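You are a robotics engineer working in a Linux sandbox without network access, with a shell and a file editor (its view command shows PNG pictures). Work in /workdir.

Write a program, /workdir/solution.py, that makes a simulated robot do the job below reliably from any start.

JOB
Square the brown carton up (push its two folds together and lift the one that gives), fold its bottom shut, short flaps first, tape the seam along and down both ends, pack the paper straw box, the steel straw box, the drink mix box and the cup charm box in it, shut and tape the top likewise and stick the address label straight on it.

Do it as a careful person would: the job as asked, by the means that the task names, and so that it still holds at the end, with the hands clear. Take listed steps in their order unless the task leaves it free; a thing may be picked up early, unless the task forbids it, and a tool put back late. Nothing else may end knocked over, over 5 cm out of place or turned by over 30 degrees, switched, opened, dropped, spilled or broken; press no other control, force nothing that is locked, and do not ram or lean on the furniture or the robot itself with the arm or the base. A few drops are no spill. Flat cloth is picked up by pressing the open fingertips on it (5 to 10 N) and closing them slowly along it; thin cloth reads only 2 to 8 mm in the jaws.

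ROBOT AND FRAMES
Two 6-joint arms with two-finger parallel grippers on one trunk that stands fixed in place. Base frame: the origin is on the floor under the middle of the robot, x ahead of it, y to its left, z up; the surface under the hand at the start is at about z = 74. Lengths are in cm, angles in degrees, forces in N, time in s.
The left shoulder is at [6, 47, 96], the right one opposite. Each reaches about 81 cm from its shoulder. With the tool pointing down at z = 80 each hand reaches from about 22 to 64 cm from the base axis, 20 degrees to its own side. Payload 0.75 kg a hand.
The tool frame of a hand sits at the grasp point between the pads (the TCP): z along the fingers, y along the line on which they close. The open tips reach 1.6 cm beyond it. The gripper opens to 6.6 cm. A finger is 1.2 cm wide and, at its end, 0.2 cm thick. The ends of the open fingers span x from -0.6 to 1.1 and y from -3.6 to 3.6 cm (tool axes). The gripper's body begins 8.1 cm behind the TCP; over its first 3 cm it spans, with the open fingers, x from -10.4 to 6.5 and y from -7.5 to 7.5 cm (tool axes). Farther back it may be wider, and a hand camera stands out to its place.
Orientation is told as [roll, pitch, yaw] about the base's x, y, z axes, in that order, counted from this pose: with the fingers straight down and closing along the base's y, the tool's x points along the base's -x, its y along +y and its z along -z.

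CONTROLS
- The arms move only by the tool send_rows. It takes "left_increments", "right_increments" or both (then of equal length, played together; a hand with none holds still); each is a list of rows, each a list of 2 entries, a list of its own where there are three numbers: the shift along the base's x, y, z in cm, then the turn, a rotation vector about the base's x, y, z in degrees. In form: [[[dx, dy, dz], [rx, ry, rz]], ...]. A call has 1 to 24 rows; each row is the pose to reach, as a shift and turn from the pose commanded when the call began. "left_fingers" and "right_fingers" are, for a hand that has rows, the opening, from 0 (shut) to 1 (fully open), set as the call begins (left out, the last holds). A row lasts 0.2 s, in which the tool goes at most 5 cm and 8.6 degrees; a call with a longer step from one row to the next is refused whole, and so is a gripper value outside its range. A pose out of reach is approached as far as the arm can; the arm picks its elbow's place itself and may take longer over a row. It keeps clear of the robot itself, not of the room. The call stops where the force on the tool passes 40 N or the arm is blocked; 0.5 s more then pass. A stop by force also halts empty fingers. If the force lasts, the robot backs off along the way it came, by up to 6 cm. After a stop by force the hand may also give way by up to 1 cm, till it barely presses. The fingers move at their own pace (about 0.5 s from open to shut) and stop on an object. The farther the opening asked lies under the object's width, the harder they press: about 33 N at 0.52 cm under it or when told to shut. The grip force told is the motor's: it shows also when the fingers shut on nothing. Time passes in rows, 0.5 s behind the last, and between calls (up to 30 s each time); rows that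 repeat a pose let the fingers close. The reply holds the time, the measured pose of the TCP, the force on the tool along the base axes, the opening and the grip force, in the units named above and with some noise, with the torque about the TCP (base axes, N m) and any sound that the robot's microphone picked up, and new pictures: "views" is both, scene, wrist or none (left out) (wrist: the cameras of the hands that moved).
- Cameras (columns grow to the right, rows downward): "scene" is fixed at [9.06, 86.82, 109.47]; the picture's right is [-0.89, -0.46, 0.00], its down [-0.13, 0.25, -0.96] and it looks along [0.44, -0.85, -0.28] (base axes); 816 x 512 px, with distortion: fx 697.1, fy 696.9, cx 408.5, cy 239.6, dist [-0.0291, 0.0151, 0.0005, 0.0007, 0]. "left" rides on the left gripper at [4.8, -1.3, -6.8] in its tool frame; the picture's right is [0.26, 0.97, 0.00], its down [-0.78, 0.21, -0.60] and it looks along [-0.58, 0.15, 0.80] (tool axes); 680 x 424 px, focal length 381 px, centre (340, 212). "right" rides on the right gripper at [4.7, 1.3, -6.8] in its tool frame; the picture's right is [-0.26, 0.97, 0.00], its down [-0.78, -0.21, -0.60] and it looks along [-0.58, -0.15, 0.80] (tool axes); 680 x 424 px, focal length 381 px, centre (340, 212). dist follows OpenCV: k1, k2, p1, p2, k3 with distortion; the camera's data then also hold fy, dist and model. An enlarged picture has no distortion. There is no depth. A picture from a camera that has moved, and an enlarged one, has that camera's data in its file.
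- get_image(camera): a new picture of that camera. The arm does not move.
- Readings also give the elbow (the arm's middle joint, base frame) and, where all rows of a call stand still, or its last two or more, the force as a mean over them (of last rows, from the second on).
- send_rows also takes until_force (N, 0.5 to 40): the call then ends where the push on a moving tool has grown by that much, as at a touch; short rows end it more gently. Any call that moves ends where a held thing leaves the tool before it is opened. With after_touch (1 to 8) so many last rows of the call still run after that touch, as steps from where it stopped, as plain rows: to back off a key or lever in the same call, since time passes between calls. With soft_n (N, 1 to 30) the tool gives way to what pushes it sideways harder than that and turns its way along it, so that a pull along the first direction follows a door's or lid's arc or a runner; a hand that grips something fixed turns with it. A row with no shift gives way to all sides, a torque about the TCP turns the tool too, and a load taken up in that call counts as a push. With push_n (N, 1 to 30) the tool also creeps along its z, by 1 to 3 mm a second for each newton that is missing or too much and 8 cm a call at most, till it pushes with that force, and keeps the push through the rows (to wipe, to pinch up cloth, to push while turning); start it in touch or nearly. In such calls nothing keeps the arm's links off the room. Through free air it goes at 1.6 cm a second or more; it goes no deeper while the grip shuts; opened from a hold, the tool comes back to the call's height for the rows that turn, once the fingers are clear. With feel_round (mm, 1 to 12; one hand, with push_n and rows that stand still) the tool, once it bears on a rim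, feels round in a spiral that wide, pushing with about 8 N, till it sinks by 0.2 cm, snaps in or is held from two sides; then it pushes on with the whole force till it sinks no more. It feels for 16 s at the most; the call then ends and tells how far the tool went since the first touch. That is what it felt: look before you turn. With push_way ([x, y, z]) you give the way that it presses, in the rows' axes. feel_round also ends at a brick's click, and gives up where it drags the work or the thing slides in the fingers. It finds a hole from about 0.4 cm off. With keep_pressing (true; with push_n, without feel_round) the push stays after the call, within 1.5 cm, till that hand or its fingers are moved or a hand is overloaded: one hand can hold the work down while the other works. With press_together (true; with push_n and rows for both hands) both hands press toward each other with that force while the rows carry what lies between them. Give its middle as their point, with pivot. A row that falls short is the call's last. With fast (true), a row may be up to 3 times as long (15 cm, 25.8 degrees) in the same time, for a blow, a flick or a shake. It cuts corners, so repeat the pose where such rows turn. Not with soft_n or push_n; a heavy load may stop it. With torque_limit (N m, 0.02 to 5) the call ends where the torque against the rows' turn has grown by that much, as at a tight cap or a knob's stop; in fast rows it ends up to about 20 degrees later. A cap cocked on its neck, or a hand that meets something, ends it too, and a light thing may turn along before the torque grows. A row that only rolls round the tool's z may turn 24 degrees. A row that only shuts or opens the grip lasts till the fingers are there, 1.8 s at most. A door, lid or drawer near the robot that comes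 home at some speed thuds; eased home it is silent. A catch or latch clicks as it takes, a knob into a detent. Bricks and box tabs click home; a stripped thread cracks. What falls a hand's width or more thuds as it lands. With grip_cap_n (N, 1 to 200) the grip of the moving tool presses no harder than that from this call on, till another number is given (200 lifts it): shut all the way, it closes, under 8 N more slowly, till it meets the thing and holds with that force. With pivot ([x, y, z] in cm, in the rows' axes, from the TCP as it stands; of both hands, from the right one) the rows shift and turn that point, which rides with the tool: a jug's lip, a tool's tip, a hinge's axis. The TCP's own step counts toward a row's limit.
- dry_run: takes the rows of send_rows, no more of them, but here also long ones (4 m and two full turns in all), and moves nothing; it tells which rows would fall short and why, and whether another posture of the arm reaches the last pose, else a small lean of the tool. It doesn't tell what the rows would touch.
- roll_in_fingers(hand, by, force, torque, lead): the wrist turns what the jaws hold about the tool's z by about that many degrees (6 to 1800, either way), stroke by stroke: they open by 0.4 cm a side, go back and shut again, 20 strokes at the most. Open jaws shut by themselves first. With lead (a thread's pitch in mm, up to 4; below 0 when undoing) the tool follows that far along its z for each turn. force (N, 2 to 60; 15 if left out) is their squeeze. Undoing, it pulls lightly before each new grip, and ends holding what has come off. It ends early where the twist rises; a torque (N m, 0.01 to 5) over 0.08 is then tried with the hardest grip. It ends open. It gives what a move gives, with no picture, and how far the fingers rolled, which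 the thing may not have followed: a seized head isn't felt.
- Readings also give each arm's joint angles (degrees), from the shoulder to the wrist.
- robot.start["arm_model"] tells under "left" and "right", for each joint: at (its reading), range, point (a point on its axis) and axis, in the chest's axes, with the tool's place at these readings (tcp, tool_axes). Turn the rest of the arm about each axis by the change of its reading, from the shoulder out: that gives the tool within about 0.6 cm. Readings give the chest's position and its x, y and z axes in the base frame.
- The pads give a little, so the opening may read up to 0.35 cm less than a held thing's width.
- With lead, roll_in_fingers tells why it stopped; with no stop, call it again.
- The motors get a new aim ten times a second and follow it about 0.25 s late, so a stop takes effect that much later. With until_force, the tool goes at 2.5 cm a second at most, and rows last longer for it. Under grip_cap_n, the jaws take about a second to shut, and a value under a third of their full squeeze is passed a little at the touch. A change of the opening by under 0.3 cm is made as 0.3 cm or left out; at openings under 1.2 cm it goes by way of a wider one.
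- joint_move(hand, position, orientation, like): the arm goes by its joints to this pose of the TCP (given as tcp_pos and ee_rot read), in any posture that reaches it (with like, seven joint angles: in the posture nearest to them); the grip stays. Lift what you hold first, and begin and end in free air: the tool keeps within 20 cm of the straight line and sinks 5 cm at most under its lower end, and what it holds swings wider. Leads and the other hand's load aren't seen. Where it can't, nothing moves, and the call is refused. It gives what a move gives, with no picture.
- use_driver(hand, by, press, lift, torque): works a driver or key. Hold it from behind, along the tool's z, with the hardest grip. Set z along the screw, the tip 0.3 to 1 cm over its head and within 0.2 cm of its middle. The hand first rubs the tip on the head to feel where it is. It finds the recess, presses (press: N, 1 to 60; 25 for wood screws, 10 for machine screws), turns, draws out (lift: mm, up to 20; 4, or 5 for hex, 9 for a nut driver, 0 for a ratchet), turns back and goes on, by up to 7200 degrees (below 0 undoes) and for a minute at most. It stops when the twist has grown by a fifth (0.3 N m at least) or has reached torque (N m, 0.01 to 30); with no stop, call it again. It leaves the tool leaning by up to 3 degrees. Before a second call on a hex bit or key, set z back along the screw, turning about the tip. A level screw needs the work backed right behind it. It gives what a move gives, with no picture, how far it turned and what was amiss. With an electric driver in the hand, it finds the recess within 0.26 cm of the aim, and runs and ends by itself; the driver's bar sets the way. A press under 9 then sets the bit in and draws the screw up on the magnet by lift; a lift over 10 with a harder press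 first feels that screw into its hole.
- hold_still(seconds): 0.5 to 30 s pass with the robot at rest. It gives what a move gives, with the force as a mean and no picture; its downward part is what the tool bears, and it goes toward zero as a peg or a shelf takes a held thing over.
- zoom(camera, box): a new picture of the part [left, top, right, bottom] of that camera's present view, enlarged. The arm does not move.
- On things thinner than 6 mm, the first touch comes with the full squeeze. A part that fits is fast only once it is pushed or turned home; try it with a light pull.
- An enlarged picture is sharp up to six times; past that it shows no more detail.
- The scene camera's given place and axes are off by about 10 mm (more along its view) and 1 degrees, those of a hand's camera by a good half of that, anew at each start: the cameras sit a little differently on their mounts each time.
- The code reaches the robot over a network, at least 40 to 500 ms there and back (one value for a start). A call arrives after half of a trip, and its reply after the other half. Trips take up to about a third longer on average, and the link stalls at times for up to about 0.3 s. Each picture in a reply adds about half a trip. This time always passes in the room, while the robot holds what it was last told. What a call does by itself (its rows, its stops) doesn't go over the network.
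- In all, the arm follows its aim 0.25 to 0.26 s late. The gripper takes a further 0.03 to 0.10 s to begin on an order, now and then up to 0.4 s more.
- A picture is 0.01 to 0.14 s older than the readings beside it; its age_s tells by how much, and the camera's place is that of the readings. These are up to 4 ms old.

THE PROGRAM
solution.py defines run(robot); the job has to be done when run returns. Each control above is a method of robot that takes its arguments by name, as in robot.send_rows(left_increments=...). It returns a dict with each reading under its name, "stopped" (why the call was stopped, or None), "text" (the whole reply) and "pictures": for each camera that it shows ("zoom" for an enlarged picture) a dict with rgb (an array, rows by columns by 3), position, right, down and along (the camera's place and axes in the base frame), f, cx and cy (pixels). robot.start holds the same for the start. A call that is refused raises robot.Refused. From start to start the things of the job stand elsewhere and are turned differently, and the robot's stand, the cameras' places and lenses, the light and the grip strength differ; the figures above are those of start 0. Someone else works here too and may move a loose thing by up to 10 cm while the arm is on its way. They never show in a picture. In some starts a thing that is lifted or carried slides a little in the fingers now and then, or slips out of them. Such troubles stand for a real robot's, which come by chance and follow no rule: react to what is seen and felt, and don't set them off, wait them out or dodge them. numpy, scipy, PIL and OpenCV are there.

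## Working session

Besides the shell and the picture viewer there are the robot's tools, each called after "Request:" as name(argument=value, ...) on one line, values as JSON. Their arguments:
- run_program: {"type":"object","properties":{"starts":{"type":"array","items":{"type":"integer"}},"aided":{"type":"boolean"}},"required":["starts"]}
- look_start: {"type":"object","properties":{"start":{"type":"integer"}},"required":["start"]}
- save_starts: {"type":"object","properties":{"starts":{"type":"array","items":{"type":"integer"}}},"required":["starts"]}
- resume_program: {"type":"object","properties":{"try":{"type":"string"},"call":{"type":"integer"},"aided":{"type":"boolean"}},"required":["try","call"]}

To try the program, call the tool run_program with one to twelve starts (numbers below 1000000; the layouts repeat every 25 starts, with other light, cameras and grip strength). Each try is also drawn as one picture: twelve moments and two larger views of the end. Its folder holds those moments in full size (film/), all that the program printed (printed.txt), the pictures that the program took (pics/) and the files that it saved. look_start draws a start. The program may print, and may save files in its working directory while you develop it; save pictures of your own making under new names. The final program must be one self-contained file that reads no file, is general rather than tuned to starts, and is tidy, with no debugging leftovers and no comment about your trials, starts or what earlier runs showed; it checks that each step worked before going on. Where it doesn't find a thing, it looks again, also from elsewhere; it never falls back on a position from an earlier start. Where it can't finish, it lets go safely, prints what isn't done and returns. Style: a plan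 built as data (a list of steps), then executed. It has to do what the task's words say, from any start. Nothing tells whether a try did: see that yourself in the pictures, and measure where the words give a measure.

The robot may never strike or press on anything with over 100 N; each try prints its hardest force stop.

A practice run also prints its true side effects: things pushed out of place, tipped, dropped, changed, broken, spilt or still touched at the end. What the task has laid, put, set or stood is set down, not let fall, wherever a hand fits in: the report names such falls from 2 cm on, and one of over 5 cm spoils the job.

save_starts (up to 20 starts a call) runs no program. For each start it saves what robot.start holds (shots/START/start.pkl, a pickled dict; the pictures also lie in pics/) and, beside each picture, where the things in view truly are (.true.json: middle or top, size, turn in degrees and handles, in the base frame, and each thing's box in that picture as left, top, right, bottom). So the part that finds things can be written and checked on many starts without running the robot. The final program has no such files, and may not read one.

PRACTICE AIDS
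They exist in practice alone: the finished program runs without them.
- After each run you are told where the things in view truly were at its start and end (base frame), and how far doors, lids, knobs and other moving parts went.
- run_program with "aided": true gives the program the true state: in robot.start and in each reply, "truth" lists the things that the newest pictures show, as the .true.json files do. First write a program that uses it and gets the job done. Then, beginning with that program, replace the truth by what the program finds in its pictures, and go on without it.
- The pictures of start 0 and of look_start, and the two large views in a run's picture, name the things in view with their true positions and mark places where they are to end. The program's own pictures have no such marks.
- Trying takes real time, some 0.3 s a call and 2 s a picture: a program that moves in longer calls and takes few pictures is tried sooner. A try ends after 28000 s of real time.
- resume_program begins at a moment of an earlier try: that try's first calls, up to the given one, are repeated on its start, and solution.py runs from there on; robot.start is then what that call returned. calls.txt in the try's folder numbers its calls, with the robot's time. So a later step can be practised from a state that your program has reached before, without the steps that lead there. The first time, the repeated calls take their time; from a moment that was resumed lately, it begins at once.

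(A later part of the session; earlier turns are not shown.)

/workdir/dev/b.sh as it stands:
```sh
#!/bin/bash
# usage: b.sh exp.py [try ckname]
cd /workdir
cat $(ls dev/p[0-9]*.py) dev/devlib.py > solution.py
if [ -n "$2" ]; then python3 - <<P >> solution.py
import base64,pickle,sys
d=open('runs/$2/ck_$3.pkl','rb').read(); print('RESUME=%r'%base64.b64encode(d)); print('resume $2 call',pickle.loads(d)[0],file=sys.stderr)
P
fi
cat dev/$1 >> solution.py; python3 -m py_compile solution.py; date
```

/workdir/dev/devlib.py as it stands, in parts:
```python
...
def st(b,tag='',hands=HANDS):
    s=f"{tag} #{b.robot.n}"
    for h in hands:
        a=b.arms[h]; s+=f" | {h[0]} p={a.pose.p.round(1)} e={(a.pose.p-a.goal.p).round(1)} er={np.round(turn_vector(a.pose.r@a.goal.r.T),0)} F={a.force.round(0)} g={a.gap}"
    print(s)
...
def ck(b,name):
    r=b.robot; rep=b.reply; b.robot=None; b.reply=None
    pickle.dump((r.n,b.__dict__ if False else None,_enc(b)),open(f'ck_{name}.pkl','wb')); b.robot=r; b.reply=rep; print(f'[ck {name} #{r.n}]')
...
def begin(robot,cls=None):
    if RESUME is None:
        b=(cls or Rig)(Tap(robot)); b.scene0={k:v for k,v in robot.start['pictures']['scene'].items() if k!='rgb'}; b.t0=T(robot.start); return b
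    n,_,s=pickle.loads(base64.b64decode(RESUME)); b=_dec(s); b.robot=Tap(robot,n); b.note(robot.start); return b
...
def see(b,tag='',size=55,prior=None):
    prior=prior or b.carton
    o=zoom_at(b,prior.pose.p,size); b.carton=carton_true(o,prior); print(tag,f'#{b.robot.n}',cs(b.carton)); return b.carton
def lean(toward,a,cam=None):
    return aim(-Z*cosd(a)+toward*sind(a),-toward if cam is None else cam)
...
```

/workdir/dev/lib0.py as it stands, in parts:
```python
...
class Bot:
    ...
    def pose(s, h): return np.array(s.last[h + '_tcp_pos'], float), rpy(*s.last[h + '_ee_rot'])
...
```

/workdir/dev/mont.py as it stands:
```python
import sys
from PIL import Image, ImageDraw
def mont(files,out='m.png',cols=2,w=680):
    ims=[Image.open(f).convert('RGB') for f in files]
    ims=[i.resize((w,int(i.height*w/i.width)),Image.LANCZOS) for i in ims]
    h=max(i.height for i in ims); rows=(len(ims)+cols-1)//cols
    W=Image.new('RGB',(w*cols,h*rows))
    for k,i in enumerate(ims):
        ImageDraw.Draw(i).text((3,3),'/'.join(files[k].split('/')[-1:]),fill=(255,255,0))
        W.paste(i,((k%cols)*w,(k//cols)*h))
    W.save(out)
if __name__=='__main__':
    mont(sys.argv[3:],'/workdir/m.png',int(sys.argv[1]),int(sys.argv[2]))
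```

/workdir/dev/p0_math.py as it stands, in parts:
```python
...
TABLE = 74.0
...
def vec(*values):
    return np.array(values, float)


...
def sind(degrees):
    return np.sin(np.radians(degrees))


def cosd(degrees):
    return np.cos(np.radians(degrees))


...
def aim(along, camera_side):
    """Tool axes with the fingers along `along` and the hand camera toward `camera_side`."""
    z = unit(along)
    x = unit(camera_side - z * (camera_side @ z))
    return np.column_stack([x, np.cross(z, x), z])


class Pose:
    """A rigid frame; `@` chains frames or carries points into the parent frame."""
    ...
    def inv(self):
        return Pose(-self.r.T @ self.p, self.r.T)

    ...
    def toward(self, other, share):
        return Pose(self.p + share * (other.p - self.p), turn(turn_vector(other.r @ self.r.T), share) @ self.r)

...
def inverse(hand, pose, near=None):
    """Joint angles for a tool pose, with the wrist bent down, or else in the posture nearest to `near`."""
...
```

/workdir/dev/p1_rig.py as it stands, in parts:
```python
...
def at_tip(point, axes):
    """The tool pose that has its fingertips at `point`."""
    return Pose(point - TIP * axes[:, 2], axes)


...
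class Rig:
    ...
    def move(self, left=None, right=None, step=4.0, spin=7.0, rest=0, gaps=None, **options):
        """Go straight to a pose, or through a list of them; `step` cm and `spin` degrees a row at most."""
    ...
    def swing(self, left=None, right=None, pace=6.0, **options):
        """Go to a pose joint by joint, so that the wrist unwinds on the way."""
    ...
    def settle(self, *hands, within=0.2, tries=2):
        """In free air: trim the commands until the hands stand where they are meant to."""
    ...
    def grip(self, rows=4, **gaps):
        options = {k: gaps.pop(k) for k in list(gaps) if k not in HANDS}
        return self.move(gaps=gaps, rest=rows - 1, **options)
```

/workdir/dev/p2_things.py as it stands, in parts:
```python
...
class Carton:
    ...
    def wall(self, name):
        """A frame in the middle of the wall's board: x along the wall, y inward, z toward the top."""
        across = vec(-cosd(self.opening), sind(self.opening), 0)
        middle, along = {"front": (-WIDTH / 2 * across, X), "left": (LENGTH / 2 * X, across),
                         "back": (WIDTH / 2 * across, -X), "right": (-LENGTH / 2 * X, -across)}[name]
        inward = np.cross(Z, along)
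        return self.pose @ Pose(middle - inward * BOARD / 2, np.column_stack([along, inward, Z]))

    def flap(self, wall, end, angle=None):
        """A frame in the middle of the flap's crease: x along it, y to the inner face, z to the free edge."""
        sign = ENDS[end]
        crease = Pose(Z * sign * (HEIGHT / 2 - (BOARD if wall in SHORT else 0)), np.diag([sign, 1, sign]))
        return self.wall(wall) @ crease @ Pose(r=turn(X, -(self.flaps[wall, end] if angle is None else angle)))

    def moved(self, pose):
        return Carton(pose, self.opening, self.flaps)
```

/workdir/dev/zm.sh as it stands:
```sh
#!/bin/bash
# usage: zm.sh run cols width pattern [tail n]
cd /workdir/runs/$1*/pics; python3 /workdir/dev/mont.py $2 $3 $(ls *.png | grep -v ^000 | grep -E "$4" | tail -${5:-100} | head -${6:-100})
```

View /workdir/m.png

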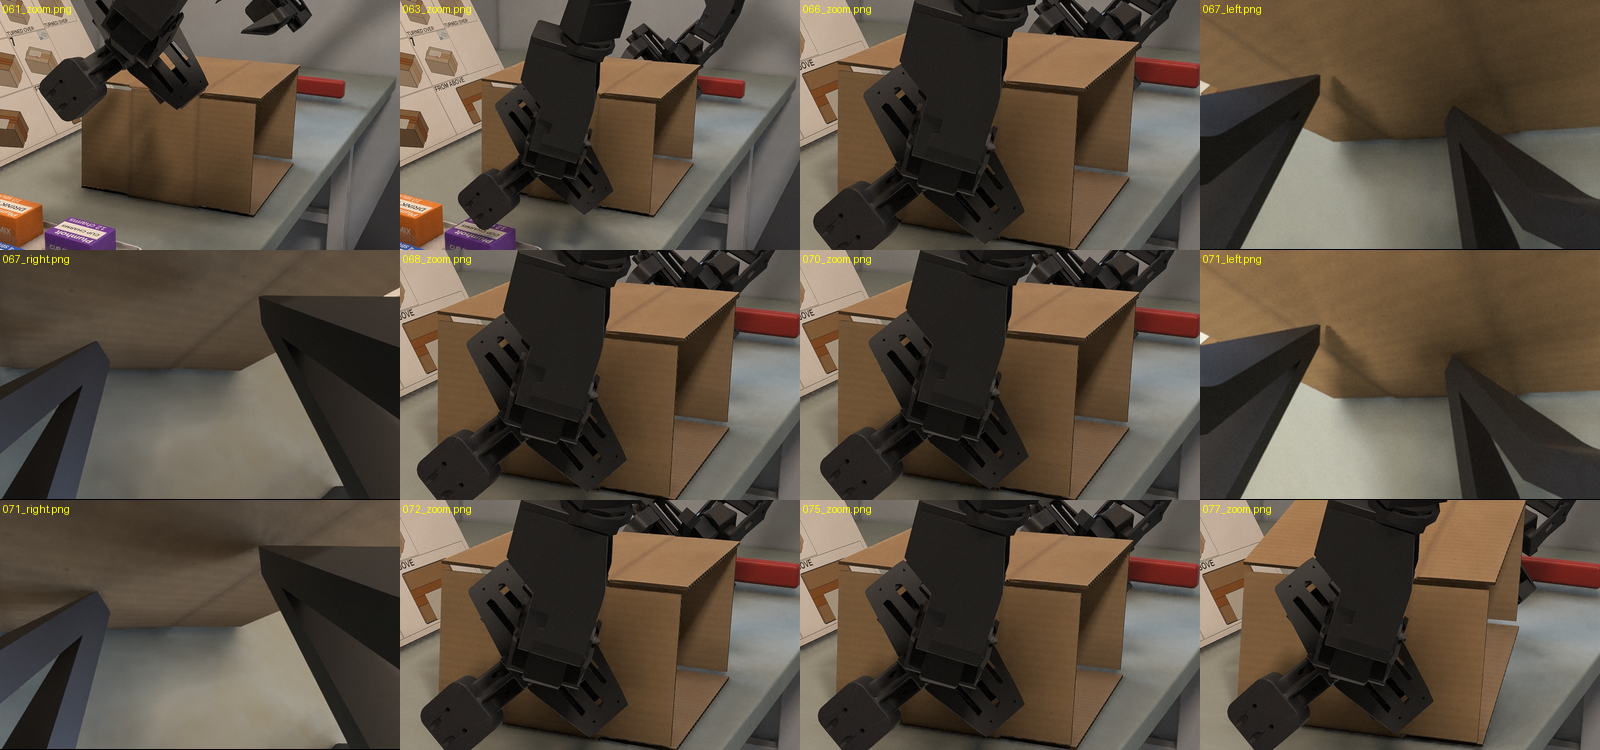

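```bash
cd /workdir
cat > dev/e9.py <<'E'
def run(robot):
    b=begin(robot); c=b.carton
    Fb=c.flap('back','bottom'); ex=c.pose.r[:,0]; out=Fb.r[:,2]
    goal=Pose([40,-7,TABLE+11.8],np.column_stack([Y,X,-Z]))
    along=-out*cosd(45)-ex*sind(45)
    for cam in (out,-out):
        g=Pose(Fb.p+out*6+ex*1,aim(along,cam)); hold=c.pose.inv()@g
        print([inverse('left',c.pose.toward(goal,k/4)@hold).round() for k in range(5)])
    g=Pose(Fb.p+out*6+ex*1,aim(along,out)); hold=c.pose.inv()@g
    b.swing(left=g-along*7+8*Z,right=at_tip(vec(38,-28,100),lean(Y,30)),gaps=dict(left=4.5)); b.move(left=g-along*6,rest=1); b.settle('left'); st(b,'pre')
    b.move(left=g,step=2,rest=1,views='wrist'); b.grip(left=0); st(b,'pinch'); see(b,'pinch')
    P=c.pose; top=goal.p[2]+3
    way=[P+(top-P.p[2])*Z]; end=goal+(top-goal.p[2])*Z
    way+=[way[0].toward(end,k/12) for k in range(1,13)]
    b.move(left=[Q@hold for Q in way],step=2,spin=8); st(b,'rolled'); see(b,'rolled',prior=c.moved(end))
    b.move(left=(goal-.5*Z)@hold,step=1,rest=1); st(b,'down'); see(b,'down')
    b.grip(left=4); b.move(left=b.left.goal@Pose([0,0,-6])); c=see(b,'free')
    ck(b,'stand')
    def push(h,w,a,r=5):
        F=c.flap(w,'bottom',a); inward=c.wall(w).r[:,1]
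        return at_tip(F@vec(0,-.9,r),lean(inward,40))
    b.swing(left=push('left','left',0)+vec(0,4,6),right=push('right','right',0)+vec(0,-4,6),gaps=dict(left=3,right=3))
    b.move(left=push('left','left',-15),right=push('right','right',-15))
    for lo,top in ((0,90),(30,115),(50,140)):
        b.move(right=[push('right','right',a) for a in range(lo,top+1,5)],step=1.5,rest=2); st(b,top,['right']); see(b,f'at {top}',45)
        b.move(right=[push('right','right',a) for a in range(top,top-71,-10)],step=2,rest=2); see(b,'back',45)
E
dev/b.sh e9.py 024_start0 square
```

```text
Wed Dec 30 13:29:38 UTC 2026resume 024_start0 call 43
```

Request:
resume_program(try="024_start0", call=43, aided=true)

```text
start 0: the program ran to its end; ended at 147 s after 30 calls; force stops 0; side effects: none; picture: runs/027_start0/film.png
truly, at the start (base frame, cm): brown carton middle [49.2, 4.8, 74.2], turned -95.0 degrees; paper straw box middle [52.5, 44.5, 76.0], turned -4.0 degrees; brown carton inside top [45.0, 5.1, 81.3], turned -95.0 degrees; steel straw box middle [52.0, 37.3, 75.6], turned -4.0 degrees; drink mix box middle [56.7, 29.6, 76.2], turned -4.0 degrees; cup charm box middle [46.3, 30.3, 75.9], turned -4.0 degrees; address label middle [59.3, -26.8, 81.5], turned -80.0 degrees; brown carton back bottom flap middle [39.7, -8.4, 75.1], turned to 0.0 degrees (shut 90.0, open 0.0); brown carton right bottom flap middle [39.8, -12.0, 74.4], turned to -0.0 degrees (shut 90.0, open 0.0); brown carton front bottom flap middle [40.8, 5.5, 74.2], turned to 0.0 degrees (shut 90.0, open 0.0); brown carton left bottom flap middle [41.5, 9.0, 74.8], turned to 0.0 degrees (shut 90.0, open 0.0); white goods tray middle [52.0, 37.2, 74.6], turned -94.0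 degrees; brown carton back wall middle [48.0, -9.1, 75.1], turned to 178.0 degrees (shut 90.0, open 0.0); brown carton left wall middle [49.5, 8.3, 74.8], turned to 2.0 degrees (shut 90.0, open 0.0); brown carton back top flap middle [56.4, -9.9, 75.1], turned to 0.0 degrees (shut 90.0, open 0.0); brown carton front top flap middle [57.5, 4.1, 74.2], turned to 0.0 degrees (shut 90.0, open 0.0)
truly, at the end (base frame, cm): brown carton middle [32.7, 5.0, 74.2], turned -101.0 degrees; paper straw box middle [52.5, 44.5, 76.0], turned -4.0 degrees; steel straw box middle [52.0, 37.3, 75.6], turned -4.0 degrees; drink mix box middle [56.7, 29.6, 76.2], turned -4.0 degrees; cup charm box middle [46.3, 30.3, 75.9], turned -4.0 degrees; address label middle [59.3, -26.8, 81.5], turned -80.0 degrees; brown carton back wall middle [32.4, 3.1, 88.4], turned to 97.7 degrees (shut 90.0, open 0.0); brown carton back top flap middle [40.6, 1.6, 88.3], turned to 1.5 degrees (shut 90.0, open 0.0); brown carton right wall middle [30.5, -6.4, 81.3], turned to 82.3 degrees (shut 90.0, open 0.0); brown carton right top flap middle [38.4, -8.0, 81.3], turned to -1.3 degrees (shut 90.0, open 0.0); brown carton back bottom flap middle [24.2, 4.7, 88.5], turned to -0.5 degrees (shut 90.0, open 0.0); brown carton left wall middle [34.6, 14.6, 81.3], turned to 82.3 degrees (shut 90.0, open 0.0); brown carton left bottom flap middle [26.7, 16.0, 81.3], turned to 1.0 degrees (shut 90.0, open 0.0); brown carton right bottom flap middle [22.7, -4.8, 81.3], turned to 1.5 degrees (shut 90.0, open 0.0); brown carton left top flap middle [42.4, 13.0, 81.3], turned to 0.0 degrees (shut 90.0, open 0.0); brown carton front top flap middle [41.0, 3.4, 74.2], turned to 1.1 degrees (shut 90.0, open 0.0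)
truly, parts that move: brown carton back bottom flap turns from 90 (shut) to 0 (open) degrees: 0 at the start, -0.5 to 1.8 on the way, -0.5 at the end; brown carton right bottom flap turns from 90 (shut) to 0 (open) degrees: -0 at the start, -0 to 1.5 on the way, 1.5 at the end; brown carton front bottom flap turns from 90 (shut) to 0 (open) degrees: 0 at the start, 0 to 0.8 on the way, 0.8 at the end; brown carton left bottom flap turns from 90 (shut) to 0 (open) degrees: 0 at the start, 0 to 1 on the way, 1 at the end; brown carton back wall turns from 90 (shut) to 0 (open) degrees: 178 at the start, 93.8 to 178 on the way, 97.7 at the end; brown carton left wall turns from 90 (shut) to 0 (open) degrees: 2 at the start, 2 to 86.2 on the way, 82.3 at the end; brown carton back top flap turns from 90 (shut) to 0 (open) degrees: 0 at the start, -1.1 to 1.5 on the way, 1.5 at the end; brown carton front top flap turns from 90 (shut) to 0 (open) degrees: 0 at the start, 0 to 1.1 on the way, 1.1 at the end
61., -56.])]
pre #47 | l p=[30.7  5.9 88.5] e=[ 0. -0. -0.] er=[-0.  0.  0.] F=[-3.  4.  5.] g=4.5 | r p=[ 37.8 -28.7 101.7] e=[-0.1  0.1  0.3] er=[ 0. -1.  0.] F=[8. 5. 1.] g=5.29
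pinch #49 | l p=[35.3  1.7 88.6] e=[ 0.2 -0.2  0.1] er=[-0. -0.  0.] F=[-3.  4.  4.] g=0.24 | r p=[ 37.8 -28.7 101.7] e=[-0.2  0.1  0.3] er=[ 0. -1.  0.] F=[7. 3. 1.] g=5.29
pinch #50 p=[45.9  1.9 81.4] ex=[-0.05  1.    0.  ] ez=[ 1.    0.05 -0.  ] open=86 bot(f,l,b,r)=[0, 1, 2, 0] top=[0, 0, -1, -1] err=0.1
   >> #51 left hand out of reach, approached as far as the arm can: row 13 (row 13: joint 6 at its end (1 is at the shoulder); short by 0.9 cm and 4.0 degrees)
rolled #51 | l p=[ 39.7  -1.9 101.3] e=[-7.5  4.6  1.7] er=[  1. -49.   2.] F=[-5.  8.  1.] g=0.23 | r p=[ 37.8 -28.8 101.6] e=[-0.2  0.   0.3] er=[ 0. -1.  0.] F=[6. 3. 0.] g=5.29
rolled #52 p=[43.  -2.1 88.7] ex=[-0.03  1.    0.01] ez=[ 0.75  0.03 -0.66] open=86 bot(f,l,b,r)=[0, 1, 1, 0] top=[0, 0, -1, -1] err=0.1
down #53 | l p=[39.9 -2.3 99.6] e=[-7.3  4.2  3.5] er=[ -0. -51.   2.] F=[1. 0. 2.] g=0.23 | r p=[ 37.8 -28.8 101.6] e=[-0.2  0.   0.3] er=[ 0. -1.  0.] F=[5. 3. 0.] g=5.29
down #54 p=[43.3 -2.7 87.1] ex=[-0.01  1.    0.  ] ez=[ 0.76  0.01 -0.65] open=86 bot(f,l,b,r)=[0, 1, 2, 0] top=[0, 0, -1, -1] err=0.1
free #57 p=[40.3 -0.1 87.7] ex=[0.38 0.92 0.  ] ez=[ 0.61 -0.25 -0.75] open=85 bot(f,l,b,r)=[0, 1, 0, 0] top=[0, 0, -1, -1] err=0.1
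[ck stand #57]
90 #62 | r p=[34.6 -4.8 93.3] e=[-0.1  0.2  0.2] er=[ 0. -0.  0.] F=[-6. -5.  2.] g=3.0
at 90 #63 p=[32.6  4.2 81.3] ex=[ 0.19  0.98 -0.  ] ez=[ 0.98 -0.19  0.  ] open=84 bot(f,l,b,r)=[0, 1, 0, 2] top=[0, 0, -1, -1] err=0.1
back #65 p=[32.6  4.2 81.3] ex=[ 0.19  0.98 -0.  ] ez=[ 0.98 -0.19  0.  ] open=84 bot(f,l,b,r)=[0, 1, 0, 2] top=[0, 0, -1, -1] err=0.1
115 #66 | r p=[35.8 -5.6 91.5] e=[-0.1  0.1  0. ] er=[ 0. -0.  0.] F=[-0.  1.  4.] g=3.0
at 115 #67 p=[32.6  4.2 81.3] ex=[ 0.19  0.98 -0.  ] ez=[ 0.98 -0.19  0.  ] open=84 bot(f,l,b,r)=[0, 1, 0, 2] top=[0, 0, -1, -1] err=0.1
back #69 p=[32.6  4.2 81.3] ex=[ 0.19  0.98 -0.  ] ez=[ 0.98 -0.19  0.  ] open=84 bot(f,l,b,r)=[0, 1, 0, 2] top=[0, 0, -1, -1] err=0.1
140 #70 | r p=[36.6 -6.9 90.1] e=[-0.1  0.2  0.1] er=[ 0. -1. -0.] F=[1. 2. 4.] g=3.0
at 140 #71 p=[32.7  4.1 81.4] ex=[ 0.19  0.98 -0.  ] ez=[ 0.98 -0.19 -0.01] open=82 bot(f,l,b,r)=[0, 1, 0, 2] top=[0, 0, 1, -1] err=0.1
back #73 p=[32.6  4.1 81.3] ex=[ 0.19  0.98 -0.  ] ez=[ 0.98 -0.19 -0.  ] open=82 bot(f,l,b,r)=[0, 1, 0, 2] top=[0, 0, 2, -1] err=0.1
```

```bash
cd /workdir && head -8 runs/027_start0/printed.txt | cut -c1-250; dev/zm.sh 027 4 400 'zoom|left|right' 11
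```

```text
[array([  66.,   38.,  119., -155.,   69., -100.]), array([  62.,   24.,  113., -150.,   35.,  -95.]), array([  56.,   22.,   98.,  -80.,    2., -154.]), array([ 49.,  31.,  75.,  29.,  31., 111.]), array([ 44.,  51.,  39.,  36.,  61., 124.])]
[array([  66.,   38.,  119., -155.,   69.,   80.]), array([  62.,   24.,  113., -150.,   35.,   85.]), array([ 56.,  22.,  98., -80.,   2.,  26.]), array([ 49.,  31.,  75.,  29.,  31., -69.]), array([ 44.,  51.,  39.,  36.,  61., -56.])]
pre #47 | l p=[30.7  5.9 88.5] e=[ 0. -0. -0.] er=[-0.  0.  0.] F=[-3.  4.  5.] g=4.5 | r p=[ 37.8 -28.7 101.7] e=[-0.1  0.1  0.3] er=[ 0. -1.  0.] F=[8. 5. 1.] g=5.29
pinch #49 | l p=[35.3  1.7 88.6] e=[ 0.2 -0.2  0.1] er=[-0. -0.  0.] F=[-3.  4.  4.] g=0.24 | r p=[ 37.8 -28.7 101.7] e=[-0.2  0.1  0.3] er=[ 0. -1.  0.] F=[7. 3. 1.] g=5.29
pinch #50 p=[45.9  1.9 81.4] ex=[-0.05  1.    0.  ] ez=[ 1.    0.05 -0.  ] open=86 bot(f,l,b,r)=[0, 1, 2, 0] top=[0, 0, -1, -1] err=0.1
   >> #51 left hand out of reach, approached as far as the arm can: row 13 (row 13: joint 6 at its end (1 is at the shoulder); short by 0.9 cm and 4.0 degrees)
rolled #51 | l p=[ 39.7  -1.9 101.3] e=[-7.5  4.6  1.7] er=[  1. -49.   2.] F=[-5.  8.  1.] g=0.23 | r p=[ 37.8 -28.8 101.6] e=[-0.2  0.   0.3] er=[ 0. -1.  0.] F=[6. 3. 0.] g=5.29
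rolled #52 p=[43.  -2.1 88.7] ex=[-0.03  1.    0.01] ez=[ 0.75  0.03 -0.66] open=86 bot(f,l,b,r)=[0, 1, 1, 0] top=[0, 0, -1, -1] err=0.1
```

View /workdir/m.png

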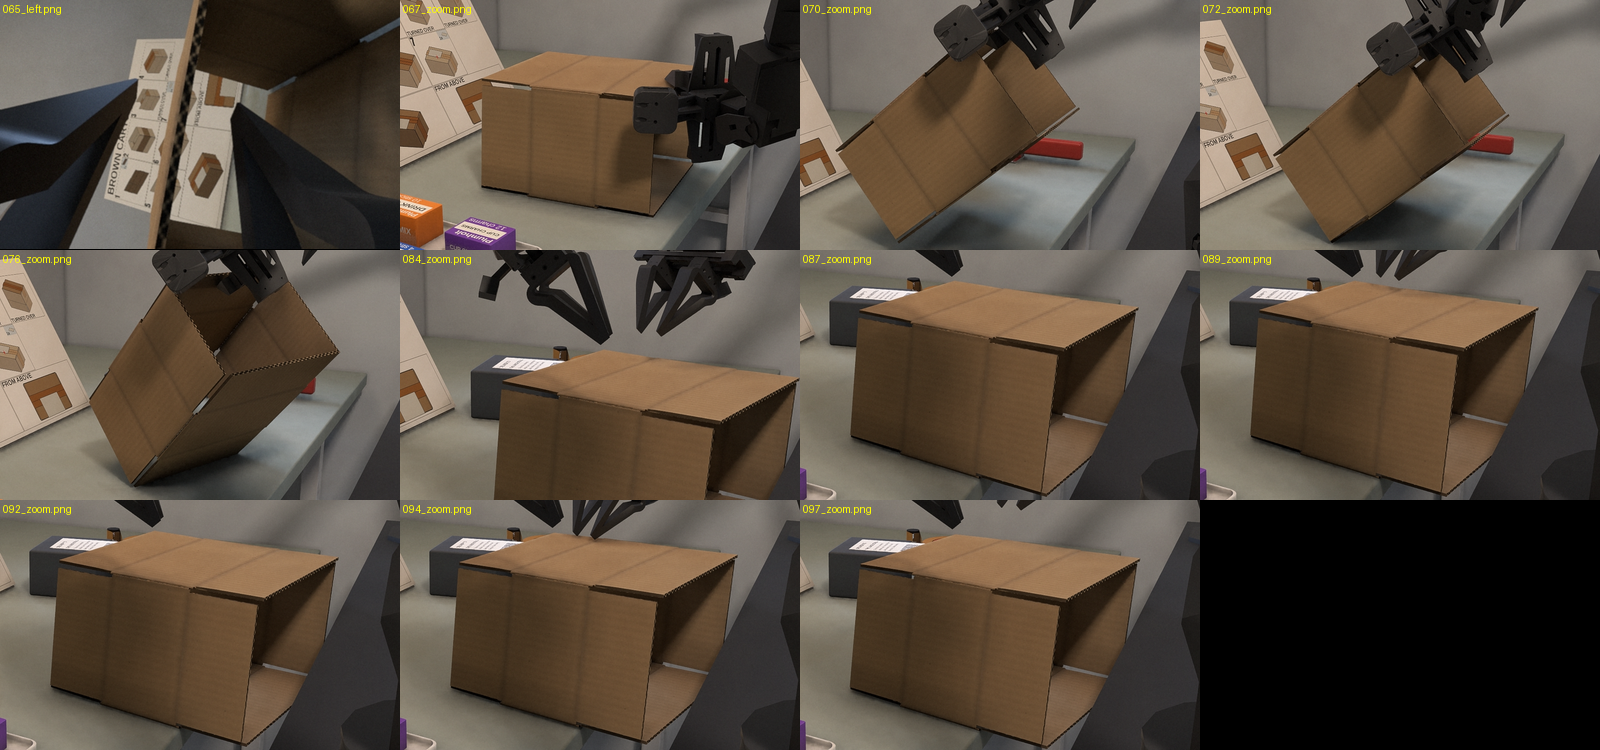

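```bash
cd /workdir; ls dev; cat dev/b.sh; cat dev/p0_math.py
```

```text
b.sh
devlib.py
e1.py
e2.py
e3.py
e4.py
e5.py
e6.py
e7.py
e8.py
e9.py
fitj.py
fitj2.py
fitj3.py
kin.py
lay.py
lib0.py
mont.py
p0_math.py
p1_rig.py
p2_things.py
vis.py
zm.sh
#!/bin/bash
# usage: b.sh exp.py [try ckname]
cd /workdir
cat $(ls dev/p[0-9]*.py) dev/devlib.py > solution.py
if [ -n "$2" ]; then python3 - <<P >> solution.py
import base64,pickle,sys
d=open('runs/$2/ck_$3.pkl','rb').read(); print('RESUME=%r'%base64.b64encode(d)); print('resume $2 call',pickle.loads(d)[0],file=sys.stderr)
P
fi
cat dev/$1 >> solution.py; python3 -m py_compile solution.py; date
import cv2
import numpy as np
from scipy import ndimage, optimize
from scipy.spatial.transform import Rotation

# ---------------------------------------------------------------- geometry

X, Y, Z = np.eye(3)
TABLE = 74.0
TOOL_DOWN = np.diag([-1.0, 1.0, -1.0])
HANDS = ("left", "right")


def vec(*values):
    return np.array(values, float)


def unit(v):
    return np.asarray(v, float) / np.linalg.norm(v)


def turn(axis, degrees=1.0):
    """Rotation matrix of the rotation vector axis * degrees."""
    return Rotation.from_rotvec(np.asarray(axis, float) * degrees, degrees=True).as_matrix()


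def turn_vector(rot):
    return Rotation.from_matrix(rot).as_rotvec(degrees=True)


def sind(degrees):
    return np.sin(np.radians(degrees))


def cosd(degrees):
    return np.cos(np.radians(degrees))


def atand(y, x):
    return np.degrees(np.arctan2(y, x))


def wrap(degrees, period=360.0):
    return (degrees + period / 2) % period - period / 2


def aim(along, camera_side):
    """Tool axes with the fingers along `along` and the hand camera toward `camera_side`."""
    z = unit(along)
    x = unit(camera_side - z * (camera_side @ z))
    return np.column_stack([x, np.cross(z, x), z])


class Pose:
    """A rigid frame; `@` chains frames or carries points into the parent frame."""

    def __init__(self, p=(0, 0, 0), r=np.eye(3)):
        self.p, self.r = np.array(p, float), np.array(r, float)

    def __matmul__(self, other):
        if isinstance(other, Pose):
            return Pose(self.p + self.r @ other.p, self.r @ other.r)
        return np.asarray(other, float) @ self.r.T + self.p

    def __add__(self, shift):
        return Pose(self.p + shift, self.r)

    def __sub__(self, shift):
        return Pose(self.p - shift, self.r)

    def inv(self):
        return Pose(-self.r.T @ self.p, self.r.T)

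    def turned(self, rot, about):
        return Pose(about + rot @ (self.p - about), rot @ self.r)

    def toward(self, other, share):
        return Pose(self.p + share * (other.p - self.p), turn(turn_vector(other.r @ self.r.T), share) @ self.r)

    def gap(self, other):
        """Distance and angle to another pose."""
        return np.linalg.norm(other.p - self.p), np.linalg.norm(turn_vector(other.r @ self.r.T))

    @property
    def yaw(self):
        return atand(self.r[1, 0], self.r[0, 0])


def level(p, yaw):
    return Pose(p, turn(Z, yaw))


# ---------------------------------------------------------------- the arms' kinematics

SHOULDER = {"left": vec(6, 47, 96), "right": vec(6, -47, 96)}
MIRROR = {"left": vec(-1, 1, 1, -1, 1, -1), "right": np.ones(6)}
UPPER_ARM, FOREARM, HAND_LENGTH = vec(5.955, 0, 30), 30.0, 19.97
WRIST_ZERO = np.array([[0.0, 0, 1], [0, 1, 0], [-1, 0, 0]])
JOINT_LOW, JOINT_HIGH = vec(-175, -104, 2, -175, -105, -175), vec(175, 70, 178, 175, 126, 175)


def forward(hand, joints):
    q = joints * MIRROR[hand]
    upper = turn(Z, q[0]) @ turn(Y, q[1])
    fore = upper @ turn(Y, q[2] - 90)
    tool = fore @ turn(X, q[3]) @ turn(Y, q[4]) @ turn(X, q[5]) @ WRIST_ZERO
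    return Pose(SHOULDER[hand] + upper @ UPPER_ARM + FOREARM * fore[:, 0] + HAND_LENGTH * tool[:, 2], tool)


def inverse(hand, pose, near=None):
    """Joint angles for a tool pose, with the wrist bent down, or else in the posture nearest to `near`."""
    wrist = pose.p - HAND_LENGTH * pose.r[:, 2] - SHOULDER[hand]
    upper, span = np.linalg.norm(UPPER_ARM), np.linalg.norm(wrist)
    offset = atand(UPPER_ARM[0], UPPER_ARM[2])
    bend = np.degrees(np.arccos(np.clip((span**2 - upper**2 - FOREARM**2) / (2 * upper * FOREARM), -1, 1)))
    pitch = atand(np.hypot(wrist[0], wrist[1]), wrist[2]) - atand(FOREARM * sind(bend), upper + FOREARM * cosd(bend))
    arm = [atand(wrist[1], wrist[0]), pitch - offset, bend + offset]
    m = (turn(Z, arm[0]) @ turn(Y, arm[1] + arm[2] - 90)).T @ pose.r @ WRIST_ZERO.T
    roll, nod, spin = atand(m[1, 0], -m[2, 0]), atand(np.hypot(m[1, 0], m[2, 0]), m[0, 0]), atand(m[0, 1], m[0, 2])
    options = [MIRROR[hand] * vec(*arm, *wrap(w)) for w in (vec(roll, nod, spin), vec(roll + 180, -nod, spin + 180))]
    return options[0] if near is None else min(options, key=lambda q: np.abs(wrap(q - near)).sum())


def reachable(hand, pose, margin=4.0):
    q = inverse(hand, pose)
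    inside = np.all(q > JOINT_LOW + margin) and np.all(q < JOINT_HIGH - margin)
    return inside and q[2] > 22 and forward(hand, q).gap(pose)[0] < 0.01
```

```bash
cd /workdir; cat dev/p1_rig.py dev/p2_things.py
```

```text
# ---------------------------------------------------------------- moving the arms

JOINT_FRICTION = vec(0.23, 0.68, 0.46, 0.18, 0.14, 0.39)  # degrees by which each joint trails its aim
JOINT_SAG = np.array([[0, 0.026, 0.024, 0, 0, 0],  # degrees per cm of lever: of the wrist,
                      [0, 0, 0.01, 0.014, 0.02, 0],  # of the hand's length
                      [0, 0, 0, 0, 0.28, 0.35]])  # and of the tool's x axis
FULL_GAP = 6.6
TIP = 1.6  # the fingertips reach this far beyond the TCP


class Trouble(Exception):
    """A step has not worked."""


def sag(hand, joints):
    """The angles by which the aims have to lead for the arm to bear its own weight."""
    def heights(q):
        pose = forward(hand, q)
        return vec(pose.p[2] - HAND_LENGTH * pose.r[2, 2], HAND_LENGTH * pose.r[2, 2], pose.r[2, 0])

    levers = (np.array([heights(joints + step) for step in np.eye(6)]) - heights(joints)) / np.radians(1)
    return (JOINT_SAG * levers.T).sum(axis=0)


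def at_tip(point, axes):
    """The tool pose that has its fingertips at `point`."""
    return Pose(point - TIP * axes[:, 2], axes)


class Arm:
    """Where one hand is meant to be, and the command that brings the soft joints there."""

    def __init__(self, name, pose):
        self.name = name
        self.pose = self.goal = pose
        self.joints = inverse(name, pose)
        self.lag = np.zeros(6)
        self.shift, self.twist = np.zeros(3), np.zeros(3)
        self.sent = Pose(forward(name, self.joints + sag(name, self.joints)).p, TOOL_DOWN)
        self.gap, self.force, self.torque = FULL_GAP, np.zeros(3), np.zeros(3)

    def command_for(self, goal):
        joints = inverse(self.name, goal, self.joints)
        self.lag = np.clip(self.lag + 3 * wrap(joints - self.joints), -JOINT_FRICTION, JOINT_FRICTION)
        self.joints, self.goal = joints, goal
        offset = self.lag + sag(self.name, joints)
        offset[2] = max(offset[2], 16 - joints[2])
        command = forward(self.name, joints + offset)
        return Pose(command.p + self.shift, turn(self.twist) @ command.r)

    def accept_stop(self):
        """After a stop the robot's command is the pose at which it stands."""
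        self.sent = self.pose
        self.joints = self.read_joints
        self.goal, self.lag = self.pose, np.zeros(6)


class Rig:
    """The robot: moves by poses, and takes pictures."""

    def __init__(self, robot):
        self.robot = robot
        self.arms = {h: Arm(h, self.read_pose(robot.start, h)) for h in HANDS}
        self.left, self.right = self.arms["left"], self.arms["right"]
        self.note(robot.start)

    @staticmethod
    def read_pose(reply, hand):
        rot = Rotation.from_euler("xyz", reply[hand + "_ee_rot"], degrees=True).as_matrix()
        return Pose(reply[hand + "_tcp_pos"], rot @ TOOL_DOWN)

    def note(self, reply):
        self.reply = reply
        for hand, arm in self.arms.items():
            if hand + "_tcp_pos" in reply:
                arm.pose = self.read_pose(reply, hand)
                arm.read_joints = np.delete(reply[hand + "_joint angles"], 2)
                arm.joints = inverse(hand, arm.goal, arm.read_joints)
                arm.gap = reply[hand + "_finger_gap"]
                arm.force = vec(*reply.get(hand + "_mean force", reply[hand + "_contact_force"]))
                arm.torque = vec(*reply[hand + "_torque"])
        return reply

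    def play(self, paths, gaps=None, **options):
        """Send lists of goal poses, one for each row. Returns why the call was stopped, or None."""
        commands = {}
        for hand, path in paths.items():
            commands[hand] = [self.arms[hand].command_for(goal) for goal in path]
        commands = self.within_row_limits(commands)
        fingers = {h + "_fingers": float(np.clip(g / FULL_GAP, 0, 1)) for h, g in (gaps or {}).items()}
        for first in range(0, len(commands[hand]), 24):
            rows = {}
            for hand, poses in commands.items():
                arm, part = self.arms[hand], poses[first:first + 24]
                rows[hand + "_increments"] = [
                    [(c.p - arm.sent.p).tolist(), turn_vector(c.r @ arm.sent.r.T).tolist()] for c in part]
                arm.sent = part[-1]
            reply = self.note(self.robot.send_rows(**rows, **fingers, **options))
            if reply["stopped"]:
                for hand in commands:
                    self.arms[hand].accept_stop()
                return reply["stopped"]
        return None

    def within_row_limits(self, commands):
        """Split rows that are too long, and rows of a call that would turn by nearly half a turn."""
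        out = {h: [self.arms[h].sent] for h in commands}
        for row in zip(*commands.values()):
            last = {h: out[h][-1] for h in commands}
            parts = 1 + int(max(np.max(last[h].gap(c) / vec(4.8, 7.4)) for h, c in zip(commands, row)))
            for hand, pose in zip(commands, row):
                out[hand] += [last[hand].toward(pose, (k + 1) / parts) for k in range(parts)]
        return {h: poses[1:] for h, poses in out.items()}

    def move(self, left=None, right=None, step=4.0, spin=7.0, rest=0, gaps=None, **options):
        """Go straight to a pose, or through a list of them; `step` cm and `spin` degrees a row at most."""
        ways = {h: w if isinstance(w, list) else [w] for h, w in zip(HANDS, (left, right)) if w is not None}
        for hand in gaps or {}:
            ways.setdefault(hand, [self.arms[hand].goal])
        paths = {h: [self.arms[h].goal] for h in ways}
        for leg in range(max(map(len, ways.values()))):
            ends = {h: (paths[h][-1], w[min(leg, len(w) - 1)]) for h, w in ways.items()}
            rows = 1 + int(max(np.max(a.gap(b) / vec(step, spin)) for a, b in ends.values()) - 1e-6)
            for hand, (a, b) in ends.items():
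                paths[hand] += [a.toward(b, (k + 1) / rows) for k in range(rows)]
        return self.play({h: p[1:] + p[-1:] * rest for h, p in paths.items()}, gaps, **options)

    def swing(self, left=None, right=None, pace=6.0, **options):
        """Go to a pose joint by joint, so that the wrist unwinds on the way."""
        ways = {}
        for hand, goal in zip(HANDS, (left, right)):
            if goal is not None:
                ways[hand] = (self.arms[hand].joints, inverse(hand, goal))
        rows = 1 + int(max(np.abs(b - a).max() for a, b in ways.values()) / pace)
        paths = {h: [forward(h, a + (b - a) * (k + 1) / rows) for k in range(rows)] for h, (a, b) in ways.items()}
        return self.move(**paths, **options)

    def settle(self, *hands, within=0.2, tries=2):
        """In free air: trim the commands until the hands stand where they are meant to."""
        for _ in range(tries):
            off = [self.arms[h] for h in hands if np.any(self.arms[h].pose.gap(self.arms[h].goal) > vec(within, 0.8))]
            if not off:
                break
            for arm in off:
                arm.shift = np.clip(arm.shift + 0.8 * (arm.goal.p - arm.pose.p), -3, 3)
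                arm.twist = np.clip(arm.twist + 0.8 * turn_vector(arm.goal.r @ arm.pose.r.T), -8, 8)
                arm.joints = inverse(arm.name, arm.pose, arm.joints)
            self.move(**{arm.name: arm.goal for arm in off}, rest=1)

    def grip(self, rows=4, **gaps):
        options = {k: gaps.pop(k) for k in list(gaps) if k not in HANDS}
        return self.move(gaps=gaps, rest=rows - 1, **options)


# ---------------------------------------------------------------- the carton

LENGTH, WIDTH, HEIGHT, FLAP, BOARD = 21.0, 14.0, 9.6, 7.0, 0.36
WALLS = ("front", "left", "back", "right")
LONG, SHORT = ("front", "back"), ("left", "right")
ENDS = {"bottom": -1, "top": 1}


class Carton:
    """The carton's own frame: x toward its left wall, y toward its back wall, z from its bottom to its top.

    `opening` is the angle between the front and the end walls (0 flat, 90 square); flaps count from
    0 (in line with the wall) to 90 (shut).
    """

    def __init__(self, pose, opening=90.0, flaps=None):
        self.pose, self.opening = pose, opening
        self.flaps = dict(flaps or {(wall, end): 0.0 for wall in WALLS for end in ENDS})

    def wall(self, name):
        """A frame in the middle of the wall's board: x along the wall, y inward, z toward the top."""
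        across = vec(-cosd(self.opening), sind(self.opening), 0)
        middle, along = {"front": (-WIDTH / 2 * across, X), "left": (LENGTH / 2 * X, across),
                         "back": (WIDTH / 2 * across, -X), "right": (-LENGTH / 2 * X, -across)}[name]
        inward = np.cross(Z, along)
        return self.pose @ Pose(middle - inward * BOARD / 2, np.column_stack([along, inward, Z]))

    def flap(self, wall, end, angle=None):
        """A frame in the middle of the flap's crease: x along it, y to the inner face, z to the free edge."""
        sign = ENDS[end]
        crease = Pose(Z * sign * (HEIGHT / 2 - (BOARD if wall in SHORT else 0)), np.diag([sign, 1, sign]))
        return self.wall(wall) @ crease @ Pose(r=turn(X, -(self.flaps[wall, end] if angle is None else angle)))

    def moved(self, pose):
        return Carton(pose, self.opening, self.flaps)
```

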